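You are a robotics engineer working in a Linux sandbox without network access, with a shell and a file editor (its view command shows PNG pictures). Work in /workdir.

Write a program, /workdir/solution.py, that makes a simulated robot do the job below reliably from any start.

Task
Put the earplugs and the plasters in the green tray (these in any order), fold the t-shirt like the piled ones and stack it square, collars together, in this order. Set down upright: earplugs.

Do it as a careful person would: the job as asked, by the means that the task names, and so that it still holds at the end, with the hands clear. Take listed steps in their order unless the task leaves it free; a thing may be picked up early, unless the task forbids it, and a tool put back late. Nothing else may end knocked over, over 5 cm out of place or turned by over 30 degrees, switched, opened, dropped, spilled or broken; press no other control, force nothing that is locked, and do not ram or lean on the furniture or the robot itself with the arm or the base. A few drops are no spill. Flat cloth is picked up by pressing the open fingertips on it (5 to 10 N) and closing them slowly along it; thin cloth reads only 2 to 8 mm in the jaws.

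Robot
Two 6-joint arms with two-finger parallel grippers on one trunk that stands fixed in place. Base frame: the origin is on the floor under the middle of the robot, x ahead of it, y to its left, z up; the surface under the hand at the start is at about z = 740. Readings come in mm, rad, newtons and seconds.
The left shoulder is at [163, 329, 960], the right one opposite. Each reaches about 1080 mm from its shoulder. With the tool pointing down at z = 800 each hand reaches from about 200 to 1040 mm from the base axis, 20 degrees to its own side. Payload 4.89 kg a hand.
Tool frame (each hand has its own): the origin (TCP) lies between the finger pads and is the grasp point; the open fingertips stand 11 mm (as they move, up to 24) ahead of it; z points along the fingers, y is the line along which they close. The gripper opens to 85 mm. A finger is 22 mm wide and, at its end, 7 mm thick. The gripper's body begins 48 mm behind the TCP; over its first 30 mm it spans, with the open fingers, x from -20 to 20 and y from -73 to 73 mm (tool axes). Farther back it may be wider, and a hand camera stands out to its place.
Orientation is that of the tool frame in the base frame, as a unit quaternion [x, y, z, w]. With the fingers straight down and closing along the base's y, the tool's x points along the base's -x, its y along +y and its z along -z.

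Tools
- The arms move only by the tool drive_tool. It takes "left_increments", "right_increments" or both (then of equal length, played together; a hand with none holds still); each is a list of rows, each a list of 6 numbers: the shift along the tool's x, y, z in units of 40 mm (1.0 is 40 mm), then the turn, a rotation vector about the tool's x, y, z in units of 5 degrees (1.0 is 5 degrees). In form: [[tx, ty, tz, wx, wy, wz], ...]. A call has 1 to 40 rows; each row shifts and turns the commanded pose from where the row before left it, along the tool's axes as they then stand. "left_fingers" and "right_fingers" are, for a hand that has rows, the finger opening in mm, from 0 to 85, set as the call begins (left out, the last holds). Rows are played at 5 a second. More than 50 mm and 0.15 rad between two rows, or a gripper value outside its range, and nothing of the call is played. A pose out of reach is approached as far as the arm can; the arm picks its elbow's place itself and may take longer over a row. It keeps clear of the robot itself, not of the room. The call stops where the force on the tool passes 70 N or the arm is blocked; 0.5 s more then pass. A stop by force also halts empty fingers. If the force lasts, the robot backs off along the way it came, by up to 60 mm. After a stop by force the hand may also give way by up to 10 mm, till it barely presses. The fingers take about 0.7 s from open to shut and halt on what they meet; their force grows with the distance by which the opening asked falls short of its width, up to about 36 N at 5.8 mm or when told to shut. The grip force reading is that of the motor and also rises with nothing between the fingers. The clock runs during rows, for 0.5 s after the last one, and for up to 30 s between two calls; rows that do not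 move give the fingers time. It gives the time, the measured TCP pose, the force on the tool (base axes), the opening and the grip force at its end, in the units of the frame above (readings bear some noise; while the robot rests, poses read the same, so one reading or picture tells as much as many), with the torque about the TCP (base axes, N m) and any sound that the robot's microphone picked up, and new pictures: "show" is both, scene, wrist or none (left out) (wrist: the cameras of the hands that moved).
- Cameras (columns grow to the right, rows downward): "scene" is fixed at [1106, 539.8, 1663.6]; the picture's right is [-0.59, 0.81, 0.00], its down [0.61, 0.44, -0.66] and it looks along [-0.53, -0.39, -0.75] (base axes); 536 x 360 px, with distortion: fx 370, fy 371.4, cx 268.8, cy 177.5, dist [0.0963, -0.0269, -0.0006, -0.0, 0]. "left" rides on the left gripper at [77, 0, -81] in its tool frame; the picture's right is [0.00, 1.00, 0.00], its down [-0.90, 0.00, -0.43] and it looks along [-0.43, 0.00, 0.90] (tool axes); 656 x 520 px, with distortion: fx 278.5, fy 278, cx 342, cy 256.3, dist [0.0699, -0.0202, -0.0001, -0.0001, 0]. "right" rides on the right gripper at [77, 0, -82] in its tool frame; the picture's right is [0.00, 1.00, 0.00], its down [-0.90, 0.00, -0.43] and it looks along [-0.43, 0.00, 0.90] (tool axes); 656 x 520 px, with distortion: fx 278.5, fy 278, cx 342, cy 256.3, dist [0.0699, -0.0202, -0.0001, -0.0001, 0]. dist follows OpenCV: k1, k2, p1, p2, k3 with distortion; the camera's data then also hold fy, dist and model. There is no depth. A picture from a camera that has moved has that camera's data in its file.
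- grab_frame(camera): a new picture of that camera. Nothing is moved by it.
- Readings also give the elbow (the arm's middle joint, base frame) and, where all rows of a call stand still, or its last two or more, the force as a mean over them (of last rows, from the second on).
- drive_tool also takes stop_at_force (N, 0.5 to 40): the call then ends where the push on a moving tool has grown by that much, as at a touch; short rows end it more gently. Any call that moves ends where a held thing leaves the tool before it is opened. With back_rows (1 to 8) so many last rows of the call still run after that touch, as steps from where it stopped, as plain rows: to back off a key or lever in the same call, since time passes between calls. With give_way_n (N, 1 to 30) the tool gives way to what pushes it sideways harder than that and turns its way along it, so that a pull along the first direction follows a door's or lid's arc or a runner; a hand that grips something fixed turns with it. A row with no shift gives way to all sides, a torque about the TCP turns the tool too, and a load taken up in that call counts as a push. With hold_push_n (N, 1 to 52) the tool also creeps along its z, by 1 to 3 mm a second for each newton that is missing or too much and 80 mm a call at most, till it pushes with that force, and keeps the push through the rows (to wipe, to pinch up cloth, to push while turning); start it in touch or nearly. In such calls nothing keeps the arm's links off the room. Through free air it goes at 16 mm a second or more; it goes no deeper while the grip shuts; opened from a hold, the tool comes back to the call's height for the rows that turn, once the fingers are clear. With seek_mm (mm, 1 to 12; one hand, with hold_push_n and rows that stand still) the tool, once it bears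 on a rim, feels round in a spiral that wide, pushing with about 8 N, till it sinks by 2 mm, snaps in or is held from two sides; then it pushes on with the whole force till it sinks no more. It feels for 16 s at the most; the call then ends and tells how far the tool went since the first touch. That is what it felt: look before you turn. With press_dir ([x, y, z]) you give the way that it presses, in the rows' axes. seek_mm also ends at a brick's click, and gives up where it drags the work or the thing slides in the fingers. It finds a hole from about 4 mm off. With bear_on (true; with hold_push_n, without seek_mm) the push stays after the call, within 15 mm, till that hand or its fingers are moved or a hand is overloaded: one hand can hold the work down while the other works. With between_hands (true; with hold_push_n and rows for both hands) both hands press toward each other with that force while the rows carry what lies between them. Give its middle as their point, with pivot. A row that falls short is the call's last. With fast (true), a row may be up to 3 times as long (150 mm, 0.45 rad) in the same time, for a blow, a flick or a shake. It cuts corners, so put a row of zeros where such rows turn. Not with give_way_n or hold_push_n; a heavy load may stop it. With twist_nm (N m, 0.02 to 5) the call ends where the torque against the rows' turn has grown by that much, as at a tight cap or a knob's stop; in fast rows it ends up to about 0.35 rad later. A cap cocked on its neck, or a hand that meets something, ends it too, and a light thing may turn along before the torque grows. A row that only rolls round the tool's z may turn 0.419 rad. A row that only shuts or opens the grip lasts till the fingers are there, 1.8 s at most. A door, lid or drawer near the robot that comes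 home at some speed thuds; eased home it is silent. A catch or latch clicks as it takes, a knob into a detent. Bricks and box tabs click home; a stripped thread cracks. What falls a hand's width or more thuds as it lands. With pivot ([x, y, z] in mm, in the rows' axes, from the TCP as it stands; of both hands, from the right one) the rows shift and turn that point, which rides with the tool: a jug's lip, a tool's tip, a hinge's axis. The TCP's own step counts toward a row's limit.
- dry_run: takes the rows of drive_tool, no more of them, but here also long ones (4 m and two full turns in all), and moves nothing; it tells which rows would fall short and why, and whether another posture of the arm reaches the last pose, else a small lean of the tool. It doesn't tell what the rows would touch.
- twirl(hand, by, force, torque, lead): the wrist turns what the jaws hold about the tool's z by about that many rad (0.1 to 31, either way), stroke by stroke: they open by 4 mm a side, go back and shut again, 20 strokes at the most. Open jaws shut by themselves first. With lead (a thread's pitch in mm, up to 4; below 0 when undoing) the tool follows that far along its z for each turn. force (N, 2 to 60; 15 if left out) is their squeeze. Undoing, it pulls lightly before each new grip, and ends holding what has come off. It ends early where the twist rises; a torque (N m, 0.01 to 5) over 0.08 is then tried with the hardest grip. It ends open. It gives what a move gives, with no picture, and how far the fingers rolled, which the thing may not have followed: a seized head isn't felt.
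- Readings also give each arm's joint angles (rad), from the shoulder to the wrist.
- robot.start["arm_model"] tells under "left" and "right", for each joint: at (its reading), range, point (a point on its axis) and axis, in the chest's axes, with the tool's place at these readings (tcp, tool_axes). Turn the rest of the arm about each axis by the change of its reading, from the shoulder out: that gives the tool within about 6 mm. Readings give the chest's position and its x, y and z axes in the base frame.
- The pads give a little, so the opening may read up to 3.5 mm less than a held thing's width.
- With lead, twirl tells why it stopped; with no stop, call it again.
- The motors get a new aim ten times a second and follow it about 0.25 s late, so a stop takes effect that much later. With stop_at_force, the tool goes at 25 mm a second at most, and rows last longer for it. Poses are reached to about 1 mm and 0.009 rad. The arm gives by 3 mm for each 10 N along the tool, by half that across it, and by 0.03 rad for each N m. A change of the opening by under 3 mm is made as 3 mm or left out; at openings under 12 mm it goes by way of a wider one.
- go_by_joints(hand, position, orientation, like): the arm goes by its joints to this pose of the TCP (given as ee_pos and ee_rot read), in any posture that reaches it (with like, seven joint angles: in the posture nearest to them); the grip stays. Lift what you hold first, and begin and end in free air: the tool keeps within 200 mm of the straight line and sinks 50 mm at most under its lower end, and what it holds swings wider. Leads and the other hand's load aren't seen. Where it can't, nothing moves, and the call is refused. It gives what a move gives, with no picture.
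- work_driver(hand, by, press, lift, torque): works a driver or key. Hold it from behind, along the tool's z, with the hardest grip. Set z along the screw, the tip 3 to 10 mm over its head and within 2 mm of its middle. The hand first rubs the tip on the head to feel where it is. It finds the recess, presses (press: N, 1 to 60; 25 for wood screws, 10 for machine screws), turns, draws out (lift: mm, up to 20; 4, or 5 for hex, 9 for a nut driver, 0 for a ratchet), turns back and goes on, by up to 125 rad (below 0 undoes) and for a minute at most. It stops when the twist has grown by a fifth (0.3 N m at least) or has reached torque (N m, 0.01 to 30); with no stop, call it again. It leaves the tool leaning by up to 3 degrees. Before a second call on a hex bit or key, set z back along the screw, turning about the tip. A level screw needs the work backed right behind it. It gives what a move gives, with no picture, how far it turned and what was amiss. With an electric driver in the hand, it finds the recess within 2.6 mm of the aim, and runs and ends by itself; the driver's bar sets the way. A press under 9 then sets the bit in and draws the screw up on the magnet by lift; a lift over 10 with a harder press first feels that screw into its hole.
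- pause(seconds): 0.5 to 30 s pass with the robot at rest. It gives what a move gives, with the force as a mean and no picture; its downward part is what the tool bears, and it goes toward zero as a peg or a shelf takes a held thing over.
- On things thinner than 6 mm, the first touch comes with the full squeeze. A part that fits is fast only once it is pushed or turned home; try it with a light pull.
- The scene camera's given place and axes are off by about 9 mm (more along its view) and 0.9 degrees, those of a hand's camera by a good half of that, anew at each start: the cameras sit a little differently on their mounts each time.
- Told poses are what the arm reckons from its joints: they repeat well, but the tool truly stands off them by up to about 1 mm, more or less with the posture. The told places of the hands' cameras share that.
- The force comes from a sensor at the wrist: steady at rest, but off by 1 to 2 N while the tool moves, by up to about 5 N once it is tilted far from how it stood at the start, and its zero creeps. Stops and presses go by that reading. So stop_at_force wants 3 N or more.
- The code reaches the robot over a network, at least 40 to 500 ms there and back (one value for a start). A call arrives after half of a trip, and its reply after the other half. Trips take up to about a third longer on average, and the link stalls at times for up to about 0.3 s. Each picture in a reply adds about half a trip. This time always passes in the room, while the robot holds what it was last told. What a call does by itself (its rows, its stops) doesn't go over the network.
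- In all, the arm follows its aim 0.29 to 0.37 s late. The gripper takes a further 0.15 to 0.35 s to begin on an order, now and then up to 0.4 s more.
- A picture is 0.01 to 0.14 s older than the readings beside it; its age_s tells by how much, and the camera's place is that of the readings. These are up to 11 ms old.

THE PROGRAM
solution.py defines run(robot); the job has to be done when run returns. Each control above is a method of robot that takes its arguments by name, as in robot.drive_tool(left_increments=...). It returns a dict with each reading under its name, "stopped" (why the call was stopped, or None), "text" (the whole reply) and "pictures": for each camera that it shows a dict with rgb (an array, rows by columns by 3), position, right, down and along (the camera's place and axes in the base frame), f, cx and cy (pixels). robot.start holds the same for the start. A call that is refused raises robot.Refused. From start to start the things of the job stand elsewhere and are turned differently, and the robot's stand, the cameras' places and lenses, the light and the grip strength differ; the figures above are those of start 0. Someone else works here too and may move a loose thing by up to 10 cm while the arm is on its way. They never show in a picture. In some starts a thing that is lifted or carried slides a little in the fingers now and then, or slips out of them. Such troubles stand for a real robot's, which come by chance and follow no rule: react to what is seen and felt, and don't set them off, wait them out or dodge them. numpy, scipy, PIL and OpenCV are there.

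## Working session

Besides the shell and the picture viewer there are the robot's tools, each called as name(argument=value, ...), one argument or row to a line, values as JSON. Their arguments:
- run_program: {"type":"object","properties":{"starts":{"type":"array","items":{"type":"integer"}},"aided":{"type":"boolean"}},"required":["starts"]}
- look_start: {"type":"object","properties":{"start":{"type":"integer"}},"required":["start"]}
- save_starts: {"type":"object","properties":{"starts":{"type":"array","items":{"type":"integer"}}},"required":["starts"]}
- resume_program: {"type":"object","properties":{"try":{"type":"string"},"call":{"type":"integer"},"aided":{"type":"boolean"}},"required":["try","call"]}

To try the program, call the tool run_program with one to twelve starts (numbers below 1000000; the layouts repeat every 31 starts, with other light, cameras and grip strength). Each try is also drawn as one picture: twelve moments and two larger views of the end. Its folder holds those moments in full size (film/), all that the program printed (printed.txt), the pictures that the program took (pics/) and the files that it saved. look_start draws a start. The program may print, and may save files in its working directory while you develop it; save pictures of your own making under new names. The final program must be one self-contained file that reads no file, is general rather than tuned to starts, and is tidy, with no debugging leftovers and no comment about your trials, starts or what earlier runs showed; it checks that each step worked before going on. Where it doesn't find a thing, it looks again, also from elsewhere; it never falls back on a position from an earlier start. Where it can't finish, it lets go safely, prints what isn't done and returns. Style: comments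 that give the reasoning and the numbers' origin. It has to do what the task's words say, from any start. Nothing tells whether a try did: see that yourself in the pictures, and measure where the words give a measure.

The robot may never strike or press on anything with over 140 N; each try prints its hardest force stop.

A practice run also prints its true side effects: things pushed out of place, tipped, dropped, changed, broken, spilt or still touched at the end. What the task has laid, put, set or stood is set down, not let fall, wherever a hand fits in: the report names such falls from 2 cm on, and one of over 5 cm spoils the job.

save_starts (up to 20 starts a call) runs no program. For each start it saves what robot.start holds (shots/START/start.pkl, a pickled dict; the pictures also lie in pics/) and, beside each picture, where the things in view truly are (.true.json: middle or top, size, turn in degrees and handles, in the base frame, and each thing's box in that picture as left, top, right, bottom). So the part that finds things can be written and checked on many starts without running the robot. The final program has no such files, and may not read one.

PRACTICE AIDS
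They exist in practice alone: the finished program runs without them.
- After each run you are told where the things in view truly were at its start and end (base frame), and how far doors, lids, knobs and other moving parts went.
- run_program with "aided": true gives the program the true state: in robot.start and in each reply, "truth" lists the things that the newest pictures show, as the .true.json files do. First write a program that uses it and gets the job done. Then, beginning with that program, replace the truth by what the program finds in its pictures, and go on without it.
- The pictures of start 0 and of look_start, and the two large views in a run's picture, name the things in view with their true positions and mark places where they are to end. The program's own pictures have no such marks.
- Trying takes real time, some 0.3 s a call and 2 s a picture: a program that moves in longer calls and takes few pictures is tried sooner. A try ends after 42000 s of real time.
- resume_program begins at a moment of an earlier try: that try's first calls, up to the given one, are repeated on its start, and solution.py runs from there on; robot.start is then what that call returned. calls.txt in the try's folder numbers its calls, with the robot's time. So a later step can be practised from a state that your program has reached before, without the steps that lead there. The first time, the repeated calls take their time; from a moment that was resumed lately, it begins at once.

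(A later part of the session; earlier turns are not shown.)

View /workdir/v/a.png

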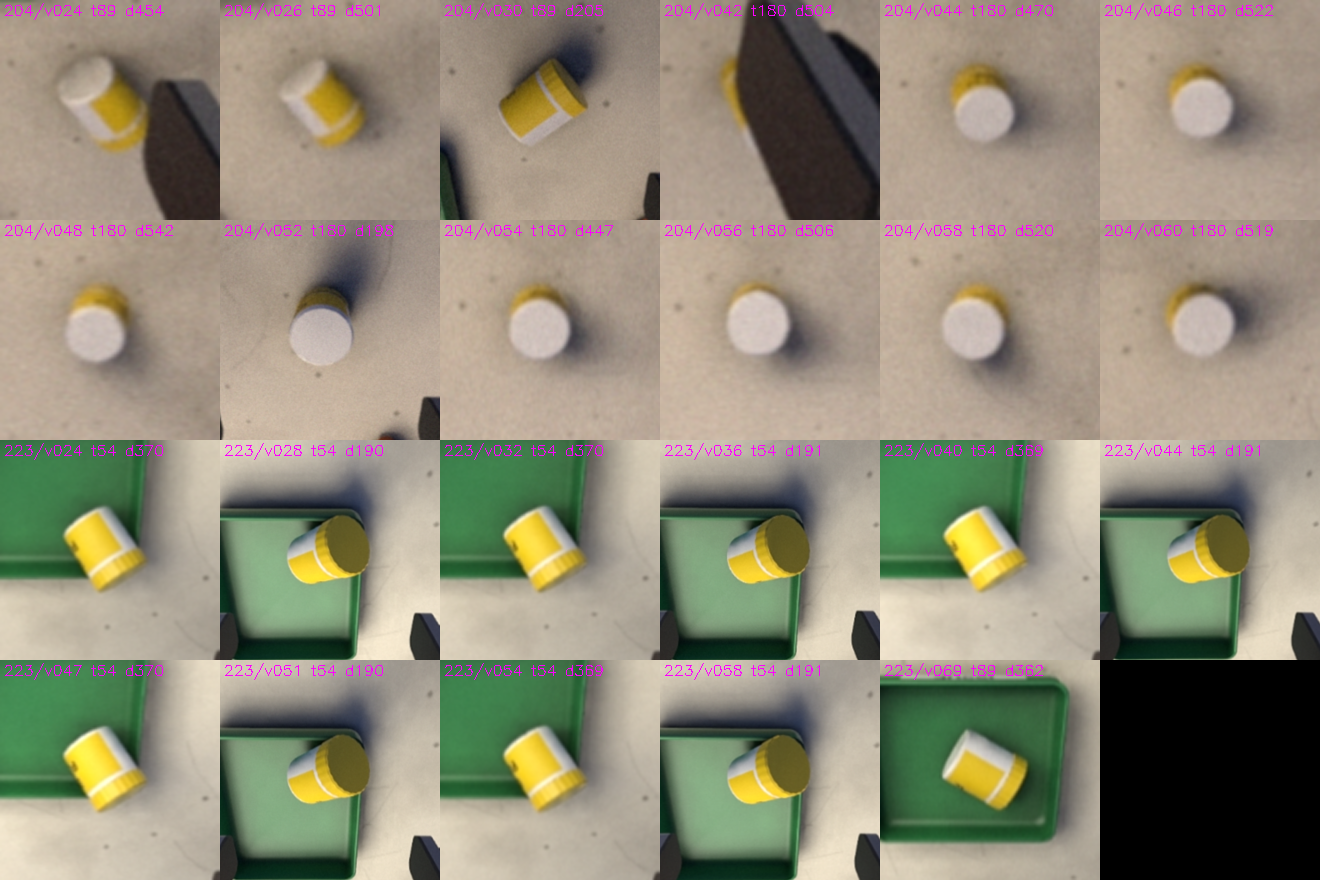

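```bash
cd /workdir && cat dev/mk.sh && cat dev/var.py && wc -l dev/head.py dev/see.py dev/do.py && cat dev/head.py
```

```text
cd /workdir
if [ "$1" = final ]; then cat dev/head.py dev/see.py dev/do.py > solution.py; else cat dev/head.py dev/see.py dev/do.py dev/log.py dev/var.py > solution.py; fi
python3 -m py_compile solution.py
DROP = None
VARIANTS = dict(zip([204,218,222,223,224,225,226,227,228,229,230,231], [dict(DROP=d) for d in [('left',.0),('left',.2),('left',.3),('left',.45),('left',.05),('left',.1),('left',.2),('left',.25),('left',.35),('left',.0),('left',.4),('left',.15)]]))
_move0 = Rig.move
def _move1(self, *stations, step=45, fingers=None):
    global DROP
    if DROP and step == 35 and list(stations[0]) == [DROP[0]]:
        h, f = DROP; DROP = None
        a, b = stations[0][h], stations[1][h]
        def mid(f): return {h: (a[0] + f * (b[0] - a[0]), a[1] * Rot.from_rotvec(f * (a[1].inv() * b[1]).as_rotvec()))}
        _move0(self, stations[0], mid(f), step=35)
        _move0(self, mid(min(1, f + 110 / np.linalg.norm(b[0] - a[0]))), step=35, fingers=62)
        _move0(self, {h: (self.pose(h)[0] + 60 * UP, self.pose(h)[1])}, fingers=62)
        self.stay([h], fingers=0)
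        raise Trouble('test drop')
    _move0(self, *stations, step=step, fingers=fingers)
Rig.move = _move1
def _run0(robot):
    rig = Rig(robot); job = Job(rig)
    attempt(rig, "tubs", job.survey, job.fill_tray)
  135 dev/head.py
  382 dev/see.py
  664 dev/do.py
 1181 total
"""Put the earplugs and the plasters in the green tray, fold the t-shirt and stack it on the pile.

The shirt lies face up and must end face up, so all folds go under. Two hands lift it by a fold line and lay it
down again, twice: by the line of its left side, which leaves a strip with both sides folded under, and across
the strip's middle, which halves it straight onto the pile. Only the right arm reaches the pile where it stands,
so the pile is slid toward the middle for that and pushed back afterwards.

Lengths are in mm and angles in degrees unless said otherwise; a height counts from the table top.
"""
from contextlib import suppress

import cv2
import numpy as np
from scipy.optimize import least_squares
from scipy.spatial.transform import Rotation as Rot

# The things, by their measured sizes.
TABLE = 740.0
TUBS = {"earplugs": ("yellow", 44, 52), "plasters": ("blue", 48, 44)}      # colour, diameter, height
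TRAY_SIZE, TRAY_RIM, TRAY_FLOOR = np.array([150, 130]), 30, 4
PILE_SIZE, PILE_HEIGHT = np.array([372, 286]), 39                          # collar to fold, side to side
SHIRT_LENGTH = 688                         # from the collar's peaks to the hem
# The width to fold the sides in to. They open by about a tenth again while the shirt hangs for the half fold.
STRIP_WIDTH = 256

# The robot, by its description and arm model.
SIDE = {"left": 1, "right": -1}
ARM_FOOT = {"left": np.array([60.0, 420.0]), "right": np.array([60.0, -420.0])}      # the first joints' axes
TIP = 24.0                                 # shut fingertips stand this far ahead of the TCP
UP = np.array([0, 0, 1.0])


class Trouble(Exception):
    """A step did not work; the message says what was seen or felt."""


class Unseen(Trouble):
    """A thing was not found, from any side."""


# ------------------------------------------------------------------ geometry

def unit(degrees):
    return np.array([np.cos(np.radians(degrees)), np.sin(np.radians(degrees))])


def bearing(vector):
    return float(np.degrees(np.arctan2(vector[1], vector[0])))


def wrap(degrees):
    return (degrees + 180) % 360 - 180


class Frame:
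    """A place on the table and a heading. Its own coordinates are (ahead, to the left)."""

    def __init__(self, place, heading):
        self.place, self.heading = np.array(place, float), float(heading)
        self.axes = np.array([unit(heading), unit(heading + 90)])

    def base(self, points):
        return self.place + np.asarray(points, float) @ self.axes

    def local(self, points):
        return (np.asarray(points, float) - self.place) @ self.axes.T

    def moved(self, ahead, left=0.0, turn=0.0):
        return Frame(self.base([ahead, left]), self.heading + turn)

    def rectangle(self, size):
        return self.base(np.array([[1, 1], [1, -1], [-1, -1], [-1, 1]]) * size / 2)


def at(xy, height):
    """The point `height` above the table."""
    return np.array([xy[0], xy[1], TABLE + height])


def yawed(degrees):
    return Rot.from_euler("z", degrees, degrees=True)


def down(yaw=0.0):
    """Fingers straight down, closing along the bearing yaw + 90; the camera is on the side yaw + 180."""
    return yawed(yaw) * Rot.from_quat([0, 1, 0, 0])


def tipped(degrees, toward):
    """The turn that swings a tool's fingertips out toward a bearing."""
    return Rot.from_rotvec(np.radians(degrees) * np.r_[unit(toward - 90), 0])


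def lean_of(turn):
    """How far the fingers are from pointing straight down."""
    return np.degrees(np.arccos(min(1.0, -turn.apply(UP)[2])))


def in_reach(hand, tip, turn):
    """Whether the arm gets there with its elbow still bent. From the arm model: the wrist lies 242 behind the
    TCP, 134 beside the arm's plane and 100 off the forearm's end; the straight arm spans 817 from z = 960."""
    along = turn.apply(UP)
    wrist = tip - (242 + TIP) * along - np.r_[ARM_FOOT[hand], 960]
    radius = max(np.linalg.norm(wrist[:2]), 135)
    plane = unit(bearing(wrist) + SIDE[hand] * np.degrees(np.arcsin(134 / radius)))
    offset = 100 * unit(bearing([along[:2] @ plane, along[2]]) + 90)
    return np.linalg.norm([np.sqrt(radius ** 2 - 134 ** 2), wrist[2]] - offset) < 804


def leaning(hand, tip, turn, toward, most):
    """The orientation tipped toward a bearing just as far as reach demands."""
    for lean in range(0, most + 1, 2):
        if in_reach(hand, tip, tipped(lean, toward) * turn):
            return tipped(lean, toward) * turn
    raise Trouble(f"the {hand} hand can't reach {np.round(tip)}")


def nearer_hand(xy):
    return min(SIDE, key=lambda hand: np.linalg.norm(xy - ARM_FOOT[hand]))


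def glide(start, goal):
    """Frames along the circular arc from one frame to another."""
    turn, chord = wrap(goal.heading - start.heading), start.local(goal.place)
    return [start.moved(*Frame((0, 0), turn * (part - 1) / 2).base(
        chord * part * np.sinc(part * turn / 360) / np.sinc(turn / 360)), part * turn) for part in (0.25, 0.5, 0.75, 1)]


def glide_force(start, goal):
    """The line of the force that slides the pile along that arc: its way in the pile's frame, and how far to
    the right of the middle it runs. Friction acts about 150 from the middle of a slab of the pile's size."""
    turn, chord = wrap(goal.heading - start.heading), start.local(goal.place)
    return unit(bearing(chord) - turn / 2), 150 ** 2 * np.radians(turn) / max(np.linalg.norm(chord), 1)
```

```bash
cd /workdir && cat dev/see.py
```

```text
# ------------------------------------------------------------------ pictures

CELL = 2.0                                 # mm a map cell: about one pixel from survey height
MAP_X = np.arange(340.0, 1260.0, CELL)     # the maps span what the two hands can reach of the table
MAP_Y = np.arange(-1040.0, 820.0, CELL)
# The open fingers and the palm in a hand camera's picture (pixels), with a margin for its mount.
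OWN_HAND = np.array([[0, 375], [105, 345], [175, 272], [252, 272], [252, 385], [420, 385], [420, 272],
                     [515, 272], [585, 345], [656, 365], [656, 520], [0, 520]], np.int32)


def cells_to_xy(points):
    """Map cells (column, row), as OpenCV gives them, to base x, y."""
    points = np.asarray(points, float).reshape(-1, 2)
    return np.stack([MAP_X[0] + CELL * points[:, 1], MAP_Y[0] + CELL * points[:, 0]], 1)


def xy_to_cells(points):
    return np.round((np.asarray(points, float) - [MAP_X[0], MAP_Y[0]])[:, ::-1] / CELL).astype(np.int32)


class View:
    """A hand camera's picture. `mount` (shift in mm, turn in rad, camera axes) corrects its told pose."""

    def __init__(self, picture, hand, mount):
        self.rgb, self.hand, self.mount = picture["rgb"], hand, mount
        self.told_place = np.array(picture["position"], float)
        self.told_axes = np.array([picture["right"], picture["down"], picture["along"]], float).T
        self.lens = np.array([[picture["f"], 0, picture["cx"]], [0, picture["fy"], picture["cy"]], [0, 0, 1]])
        self.dist = np.array(picture["dist"], float)
        self.free = np.ones(self.rgb.shape[:2], np.uint8)
        cv2.fillPoly(self.free, [OWN_HAND], 0)
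        self.colours = self._sort_colours()

    def pose(self, mount=None):
        mount = self.mount if mount is None else mount
        return (self.told_place + self.told_axes @ mount[:3],
                self.told_axes @ Rot.from_rotvec(mount[3:]).as_matrix())

    def project(self, points):
        """Base points to pixels; what lies far outside the lens's field goes off the picture."""
        place, axes = self.pose()
        local = (np.asarray(points, float) - place) @ axes
        x, y = (local[..., i] / np.maximum(local[..., 2], 1.0) for i in (0, 1))
        k1, k2, p1, p2, k3 = self.dist
        r2 = x * x + y * y
        gain = 1 + r2 * (k1 + r2 * (k2 + r2 * k3))
        u = self.lens[0, 2] + self.lens[0, 0] * (x * gain + 2 * p1 * x * y + p2 * (r2 + 2 * x * x))
        v = self.lens[1, 2] + self.lens[1, 1] * (y * gain + 2 * p2 * x * y + p1 * (r2 + 2 * y * y))
        return np.where((r2 < 2.6)[..., None], np.stack([u, v], -1), -1000.0)

    def rays(self, pixels):
        """Pixels to directions in the camera's axes."""
        flat = cv2.undistortPoints(np.asarray(pixels, float).reshape(-1, 1, 2), self.lens, self.dist)
        return np.c_[flat.reshape(-1, 2), np.ones(len(flat))]

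    def on_level(self, rays, z, mount=None):
        """Where rays meet the level z, as x, y."""
        place, axes = self.pose(mount)
        way = rays @ axes.T
        return place[:2] + way[:, :2] * ((z - place[2]) / np.minimum(way[:, 2], -1e-3))[:, None]

    def sample(self, image, points):
        """An image of this view, read at rows of base points."""
        return cv2.remap(image.astype(np.float32), self.project(points).astype(np.float32), None, cv2.INTER_LINEAR)

    def from_above(self, image, z):
        """An image of this view, redrawn as a map of the level z."""
        grid = np.stack([*np.meshgrid(MAP_X, MAP_Y, indexing="ij"), np.full((len(MAP_X), len(MAP_Y)), z)], -1)
        return cv2.remap(image, self.project(grid).astype(np.float32), None, cv2.INTER_LINEAR)

    def _sort_colours(self):
        """Masks by colour, after the table top has set the white balance."""
        image = cv2.GaussianBlur(self.rgb, (0, 0), 0.7).astype(np.float32) + 1
        paleness = np.where(self.free > 0, image.min(2), 0)
        white = np.median(image[paleness >= np.percentile(paleness[self.free > 0], 85)], axis=0)
        hue, strength, value = cv2.split(cv2.cvtColor(image / white, cv2.COLOR_RGB2HSV))
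        self.hsv = hue, strength, value
        masks = {"orange": ((hue < 30) | (hue > 350)) & (strength > 0.40) & (value > 0.12),
                 "yellow": (hue > 40) & (hue < 66) & (strength > 0.40) & (value > 0.35),
                 "green": (hue > 90) & (hue < 170) & (strength > 0.20) & (value > 0.04),
                 "blue": (hue > 200) & (hue < 245) & (strength > 0.30) & (value > 0.08),
                 "pale": (strength < 0.22) & (value > 0.5)}
        return {name: mask.astype(np.uint8) * self.free for name, mask in masks.items()}


def table_matches(a, b):
    """Marks on the bare table that two views both show, as pairs of rays."""
    half, reach = 10, 18           # cells: a 42 mm patch, sought 36 mm round, more than two mounts can be off
    maps, bare = [], []
    for view in (a, b):
        grey = cv2.cvtColor(view.rgb, cv2.COLOR_RGB2GRAY).astype(np.float32)
        broad = cv2.GaussianBlur(grey, (0, 0), 3)
        inside = cv2.erode(cv2.morphologyEx(view.colours["pale"], cv2.MORPH_CLOSE, np.ones((5, 5))), np.ones((9, 9)))
        maps.append(view.from_above((cv2.GaussianBlur(grey, (0, 0), 0.9) - broad) / (broad + 10) * inside, TABLE))
        bare.append(view.from_above(inside, TABLE))
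    both = cv2.erode(bare[0] & bare[1], np.ones((9, 9)))
    edge = half + reach + 1
    both[:edge], both[-edge:], both[:, :edge], both[:, -edge:] = 0, 0, 0, 0
    marks = cv2.goodFeaturesToTrack(maps[0], 120, 0.002, 10, mask=both, blockSize=5)
    pairs = []
    for col, row in [] if marks is None else marks.reshape(-1, 2).astype(int):
        patch = maps[0][row - half:row + half + 1, col - half:col + half + 1]
        field = maps[1][row - half - reach:row + half + reach + 1, col - half - reach:col + half + reach + 1]
        score = cv2.matchTemplate(field, patch, cv2.TM_CCOEFF_NORMED)
        _, best, _, (j, i) = cv2.minMaxLoc(score)
        if best > 0.55 and 0 < i < 2 * reach and 0 < j < 2 * reach:
            fine = [(lo - hi) / (2 * (lo + hi - 2 * best) - 1e-9)      # the top of a parabola through the peak
                    for lo, hi in ((score[i, j - 1], score[i, j + 1]), (score[i - 1, j], score[i + 1, j]))]
            pairs.append([(col, row), (col + j - reach + fine[0], row + i - reach + fine[1])])
    if not pairs:
        return np.zeros((0, 3)), np.zeros((0, 3))
    return tuple(view.rays(view.project(np.c_[cells_to_xy(cells), np.full(len(cells), TABLE)]))
                 for view, cells in zip((a, b), np.swapaxes(pairs, 0, 1)))


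def calibrate(views, mounts):
    """Correct both cameras' mounts, in place, till all views agree on the marks of the table."""
    links = [(a, b, *table_matches(a, b)) for i, a in enumerate(views) for b in views[:i]]
    likely = np.tile([4, 4, 7, 0.007, 0.007, 0.007], 2)      # the stated size of a mount's error

    def gaps(guess):
        mount = dict(zip(mounts, (guess * likely).reshape(2, 6)))
        return np.concatenate([a.on_level(ra, TABLE, mount[a.hand]) - b.on_level(rb, TABLE, mount[b.hand])
                               for a, b, ra, rb in links])

    guess = np.zeros(12)
    for scale in (12.0, 4.0, 1.5):                           # ever stricter with false matches
        guess = least_squares(lambda g: np.r_[gaps(g).ravel(), g], guess, loss="cauchy", f_scale=scale).x
    for mount, fitted in zip(mounts.values(), (guess * likely).reshape(2, 6)):
        mount[:] = fitted
    return np.linalg.norm(gaps(guess), axis=1)


# ------------------------------------------------------------------ finding things

def filled(mask):
    """A mask without holes: prints and labels belong to what bears them."""
    found, _ = cv2.findContours(mask, cv2.RETR_EXTERNAL, cv2.CHAIN_APPROX_SIMPLE)
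    return cv2.drawContours(np.zeros_like(mask), found, -1, 1, cv2.FILLED)


def blobs(view, colour):
    """Hulls (pixels) of the patches of a colour that are wholly in sight and lie on the table or its things."""
    mask = cv2.morphologyEx(view.colours[colour], cv2.MORPH_CLOSE, np.ones((5, 5)))
    ground = sum(view.colours[name] for name in ("pale", "orange", "green") if name != colour) > 0
    sight = cv2.erode(view.free, np.ones((5, 5)), borderValue=0)
    for contour in cv2.findContours(mask, cv2.RETR_EXTERNAL, cv2.CHAIN_APPROX_NONE)[0]:
        if cv2.contourArea(contour) > 60 and sight[contour[:, 0, 1], contour[:, 0, 0]].all():
            hull = cv2.convexHull(contour)
            body = cv2.fillPoly(np.zeros_like(mask), [hull], 1)
            ring = (cv2.dilate(body, np.ones((25, 25))) & ~cv2.dilate(body, np.ones((9, 9))) & view.free) > 0
            if ground[ring].mean() > 0.6:
                yield hull.reshape(-1, 2)


class Tub:
    """A tub's middle and, if it lies on its side, the bearing to which its lid points."""

    def __init__(self, place, lid=None):
        self.place, self.lid = place, lid


def upright_tub(view, hull, diameter, height):
    """An outline's misfit as an upright tub, and that tub. The side away from the camera is the lid's rim."""
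    place = view.pose()[0]
    rim = view.on_level(view.rays(hull), TABLE + height)
    out = Frame(place[:2], bearing(rim.mean(0) - place[:2]))
    local = out.local(rim)
    length, width = np.ptp(local, axis=0)
    wall = local[:, 0].mean() * height / (place[2] - TABLE)            # how much of the side shows
    misfit = abs(width - diameter) + max(0, diameter - length, length - diameter - wall)
    return misfit, Tub(out.base(local.max(0) - width / 2))


def shows_lid(view, tub, diameter, height):
    """Whether a tub's top is plain, as a lid is. A side's lettering and white band vary by over a tenth."""
    spots = [at(tub.place + part * diameter * unit(way), height)
             for part in (0.08, 0.16, 0.24, 0.32) for way in range(0, 360, 15)]
    colours = view.sample(cv2.GaussianBlur(view.rgb, (0, 0), 0.7), [spots])[0]
    return np.linalg.norm(colours.std(0)) < 0.08 * np.linalg.norm(colours.mean(0))


def fallen_tub(view, hull, colour, diameter, height):
    """A tub on its side at an outline, if some pose fits: the lid's side (11 wide) is in colour, the band under
    it is white, the body is white or labelled, and no colour lies beyond the tub."""
    level, paint = TABLE + 0.7 * diameter, view.colours[colour]
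    near = view.on_level(view.rays(hull), level).mean(0)
    painted = view.on_level(view.rays(np.argwhere(paint)[::7, ::-1]), level)
    painted = painted[np.linalg.norm(painted - near, axis=1) < 1.3 * height]
    if len(painted) < 8:
        return None
    places = near + np.mgrid[-28:29:2, -28:29:2].reshape(2, -1).T
    _, strength, value = view.hsv
    white = np.clip(value * (1 - strength), 0, 1.3)                    # 1 on the table, more on the tub's white
    body = np.maximum(white, 1.3 * paint)
    arc = diameter / 2 * np.array([unit(way) for way in range(30, 151, 20)])

    def scores(axes):
        def mean(image, *depths):          # over the upper side, so far from the lid's end
            spots = [at(axes.base([height / 2 - depth, left]), diameter / 2 + up)
                     for depth in depths for left, up in arc]
            return view.sample(image, np.c_[places, np.zeros(len(places))][:, None] + spots).mean(1)

        within = np.abs(axes.local(painted - places[:, None])) < np.array([height, diameter]) / 2 + 3
        return mean(paint, 2, 5, 8) + (mean(white, 13) + mean(body, 22, 32, height - 6)) / 2 + within.all(2).mean(1)

    fits = np.array([scores(Frame((0, 0), lid)) for lid in range(0, 360, 8)])
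    turn, index = np.unravel_index(fits.argmax(), fits.shape)
    return Tub(places[index], 8 * turn) if fits.max() > 2.55 else None         # a full fit scores 3


def find_tub(view, colour, diameter, height):
    hulls = list(blobs(view, colour))
    misfit, tub = min((upright_tub(view, hull, diameter, height) for hull in hulls),
                      key=lambda fit: fit[0], default=(np.inf, None))
    if misfit > 0.3 * diameter:
        tub = None
    elif shows_lid(view, tub, diameter, height):
        return tub
    return next(filter(None, (fallen_tub(view, hull, colour, diameter, height) for hull in hulls)), tub)


def box_of(points, near):
    """Smallest rectangle round points: middle, bearing of the side nearest `near`, length that way, width."""
    turn = cv2.minAreaRect(points.astype(np.float32))[2]
    turn = near + (turn - near + 45) % 90 - 45
    axes = np.array([unit(turn), unit(turn + 90)])
    low, high = (points @ axes.T).min(0), (points @ axes.T).max(0)
    return (low + high) / 2 @ axes, turn, *(high - low)


def find_tray(view):
    """The tray, heading along its long side. Its plan is what the outline covers at both rim and floor level."""
    for hull in blobs(view, "green"):
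        rays = view.rays(hull)
        top, foot = (view.on_level(rays, TABLE + z).astype(np.float32) for z in (TRAY_RIM, TRAY_FLOOR))
        area, common = cv2.intersectConvexConvex(cv2.convexHull(top), cv2.convexHull(foot))
        if area > 0:
            middle, turn, length, width = box_of(common.reshape(-1, 2), 90)
            if length < width:
                turn, length, width = turn - 90, width, length
            if np.abs([length, width] - TRAY_SIZE).max() < 25 and area > 0.85 * length * width:
                return Frame(middle, turn)
    return None


def cloth_map(view, z):
    """The orange cloth in a view, with its print, as a map of the level z."""
    cloth = filled(cv2.morphologyEx(view.colours["orange"], cv2.MORPH_CLOSE, np.ones((3, 3))))
    return (view.from_above(cloth * 255, z) > 127).astype(np.uint8)


def whole_cloths(view, z, without=None):
    """Outlines of the cloths of which the view shows all, less what lies in the polygon `without`."""
    cloth = cloth_map(view, z)
    if without is not None:
        cv2.fillPoly(cloth, [xy_to_cells(without)], 0)
    sight = view.from_above(cv2.erode(view.free, np.ones((5, 5)), borderValue=0), z)
    sight = cv2.erode(sight, np.ones((3, 3)), borderValue=0)
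    for contour in cv2.findContours(cv2.morphologyEx(cloth, cv2.MORPH_OPEN, np.ones((3, 3))),
                                    cv2.RETR_EXTERNAL, cv2.CHAIN_APPROX_NONE)[0]:
        area = cv2.contourArea(contour) * CELL ** 2
        if area > 40e3 and sight[contour[:, 0, 1], contour[:, 0, 0]].all():
            yield area, cells_to_xy(contour)


def prints(view, z):
    """Middle and line of each whole white print on the cloth."""
    inside = cv2.erode(cloth_map(view, z), np.ones((7, 7))) > 0
    if not inside.any():
        return
    strength = view.from_above(view.hsv[1], z)
    ink = np.clip(0.8 - strength / np.median(strength[inside]), 0, 0.4) * inside
    count, labels = cv2.connectedComponents(cv2.dilate((ink > 0.05).astype(np.uint8), np.ones((7, 7))))
    for label in range(1, count):
        rows, cols = np.nonzero((labels == label) & (ink > 0))
        if len(rows) > 250:
            points, weight = cells_to_xy(np.c_[cols, rows]), ink[rows, cols]
            spread, axes = np.linalg.eigh(np.cov(points.T, aweights=weight))
            if 34 < np.sqrt(spread[1]) < 52 and np.sqrt(spread[0]) < 22:      # two lines, about 150 by 45 mm
                yield np.average(points, axis=0, weights=weight), bearing(axes[:, 1])


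def print_on(view, z, outline):
    """The print inside an outline, or None."""
    polygon = outline.astype(np.float32)
    return next((p for p in prints(view, z) if cv2.pointPolygonTest(polygon, tuple(p[0]), False) > 0), None)


def find_pile(view, without=None):
    """The frame of the bare pile's top shirt, which has its print in the middle, heading toward the collar; and
    how far the shirt under it sticks out."""
    for area, outline in whole_cloths(view, TABLE + PILE_HEIGHT - 8, without):
        mark = print_on(view, TABLE + PILE_HEIGHT, outline)
        if mark and 0.75 < area / PILE_SIZE.prod() < 1.3:
            pile = Frame(mark[0], mark[1] % 180 - 90)
            local = pile.local(outline)
            # The collar has to be at the far end, where the sloping shoulders end 150 from the print, not 186.
            corners = local[np.abs(local[:, 1]) > 110, 0]
            if corners.max() < -corners.min():
                return pile, (np.abs(local).max(0) - PILE_SIZE / 2).max()
    return None


def hull_sides(outline):
    """The long sides of an outline's hull: their ends, and how far the outline falls back from them."""
    corners = np.sort(cv2.convexHull(outline.astype(np.float32), returnPoints=False).ravel())
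    hull = outline[corners].astype(np.float32)
    kept = cv2.approxPolyDP(hull, 4.0, True).reshape(-1, 2)
    corners = np.sort([corners[np.argmin(np.linalg.norm(hull - point, axis=1))] for point in kept])
    for first, last in zip(corners, np.roll(corners, -1)):
        part = np.roll(outline, -first, 0)[:(last - first) % len(outline) + 1]
        if np.linalg.norm(part[-1] - part[0]) > 100:
            yield part[0], part[-1], np.abs((part - part[0]) @ unit(bearing(part[-1] - part[0]) + 90)).max()


def inside_edge(outline, frame, left, inset):
    """The point `inset` inside the edge that a frame faces, on the line `left` mm to its left."""
    local = frame.local(outline)
    return frame.base([local[np.abs(local[:, 1] - left) < 3, 0].max() - inset, left])


def find_shirt(view, without):
    """The unfolded shirt: its outline, and frames at the middle of its hem and neck that face outward."""
    for area, outline in whole_cloths(view, TABLE + 4, without):
        if area < 1.6 * PILE_SIZE.prod():
            continue
        sides = []
        for a, b, depth in hull_sides(outline):
            side = Frame((a + b) / 2, bearing(b - a) + 90)
            outward = Frame(side.place, wrap(side.heading + (180 if side.local(outline.mean(0))[0] > 0 else 0)))
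            sides.append((outward, np.linalg.norm(b - a), depth))
        # The hem (475) is the one long side without a bay, as the flanks have the armpits. The neck is the
        # shallow bay between the collar's two peaks (155 apart), opposite to it.
        hems = [side for side, length, depth in sides if length > 380 and depth < 25]
        necks = [side for side, length, depth in sides if 115 < length < 200 and 7 < depth < 50
                 and hems and abs(wrap(side.heading - hems[0].heading)) > 150]
        if necks:
            return outline, hems[0], min(necks, key=lambda side: hems[0].local(side.place)[0])
    return None


class Strip:
    """The shirt with its sides folded under. Its frame is on its middle line, level with the collar's peaks."""

    def __init__(self, outline, mark):
        middle, turn, self.length, _ = box_of(outline, bearing(mark - outline.mean(0)))
        self.outline, self.frame = outline, Frame(middle, turn)
        along = np.linspace(60 - self.length / 2, self.length / 2 - 90, 12)      # clear of hem and shoulders
        edges = np.array([self.edges(place) for place in along])
        slope, offset = np.polyfit(along, edges.mean(1), 1)
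        self.frame = self.frame.moved(0, offset, np.degrees(slope))
        self.frame = self.frame.moved(self.frame.local(outline)[:, 0].max())
        self.widths, self.mark = np.ptp(edges, axis=1), self.frame.local(mark)
        self.fault = np.abs([*(self.widths - STRIP_WIDTH), self.length - SHIRT_LENGTH, self.mark[1]]).max()

    def edges(self, along):
        """The right and the left edge at one place along the strip."""
        local = self.frame.local(self.outline)
        across = local[np.abs(local[:, 0] - along) < 8, 1]
        return across.min(), across.max()

    def area(self):
        """A polygon round the strip, with 8 to spare."""
        return self.frame.moved(-self.length / 2).rectangle(np.array([self.length, self.widths.max()]) + 16)


def find_strip(view, without):
    for area, outline in whole_cloths(view, TABLE + 10, without):
        mark = print_on(view, TABLE + 15, outline)
        if mark and area > 1.15 * PILE_SIZE.prod():
            return Strip(outline, mark[0])
    return None


def find_stack(view, near):
    """The stack that is expected at a frame: the frame of its outline's box, the outline, and its print if any."""
    for area, outline in whole_cloths(view, TABLE + PILE_HEIGHT + 6):
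        middle, turn, _, _ = box_of(outline, near.heading)
        if 0.75 < area / PILE_SIZE.prod() < 1.4 and np.linalg.norm(middle - near.place) < 150:
            return Frame(middle, turn), outline, print_on(view, TABLE + PILE_HEIGHT + 14, outline)
    return None
```

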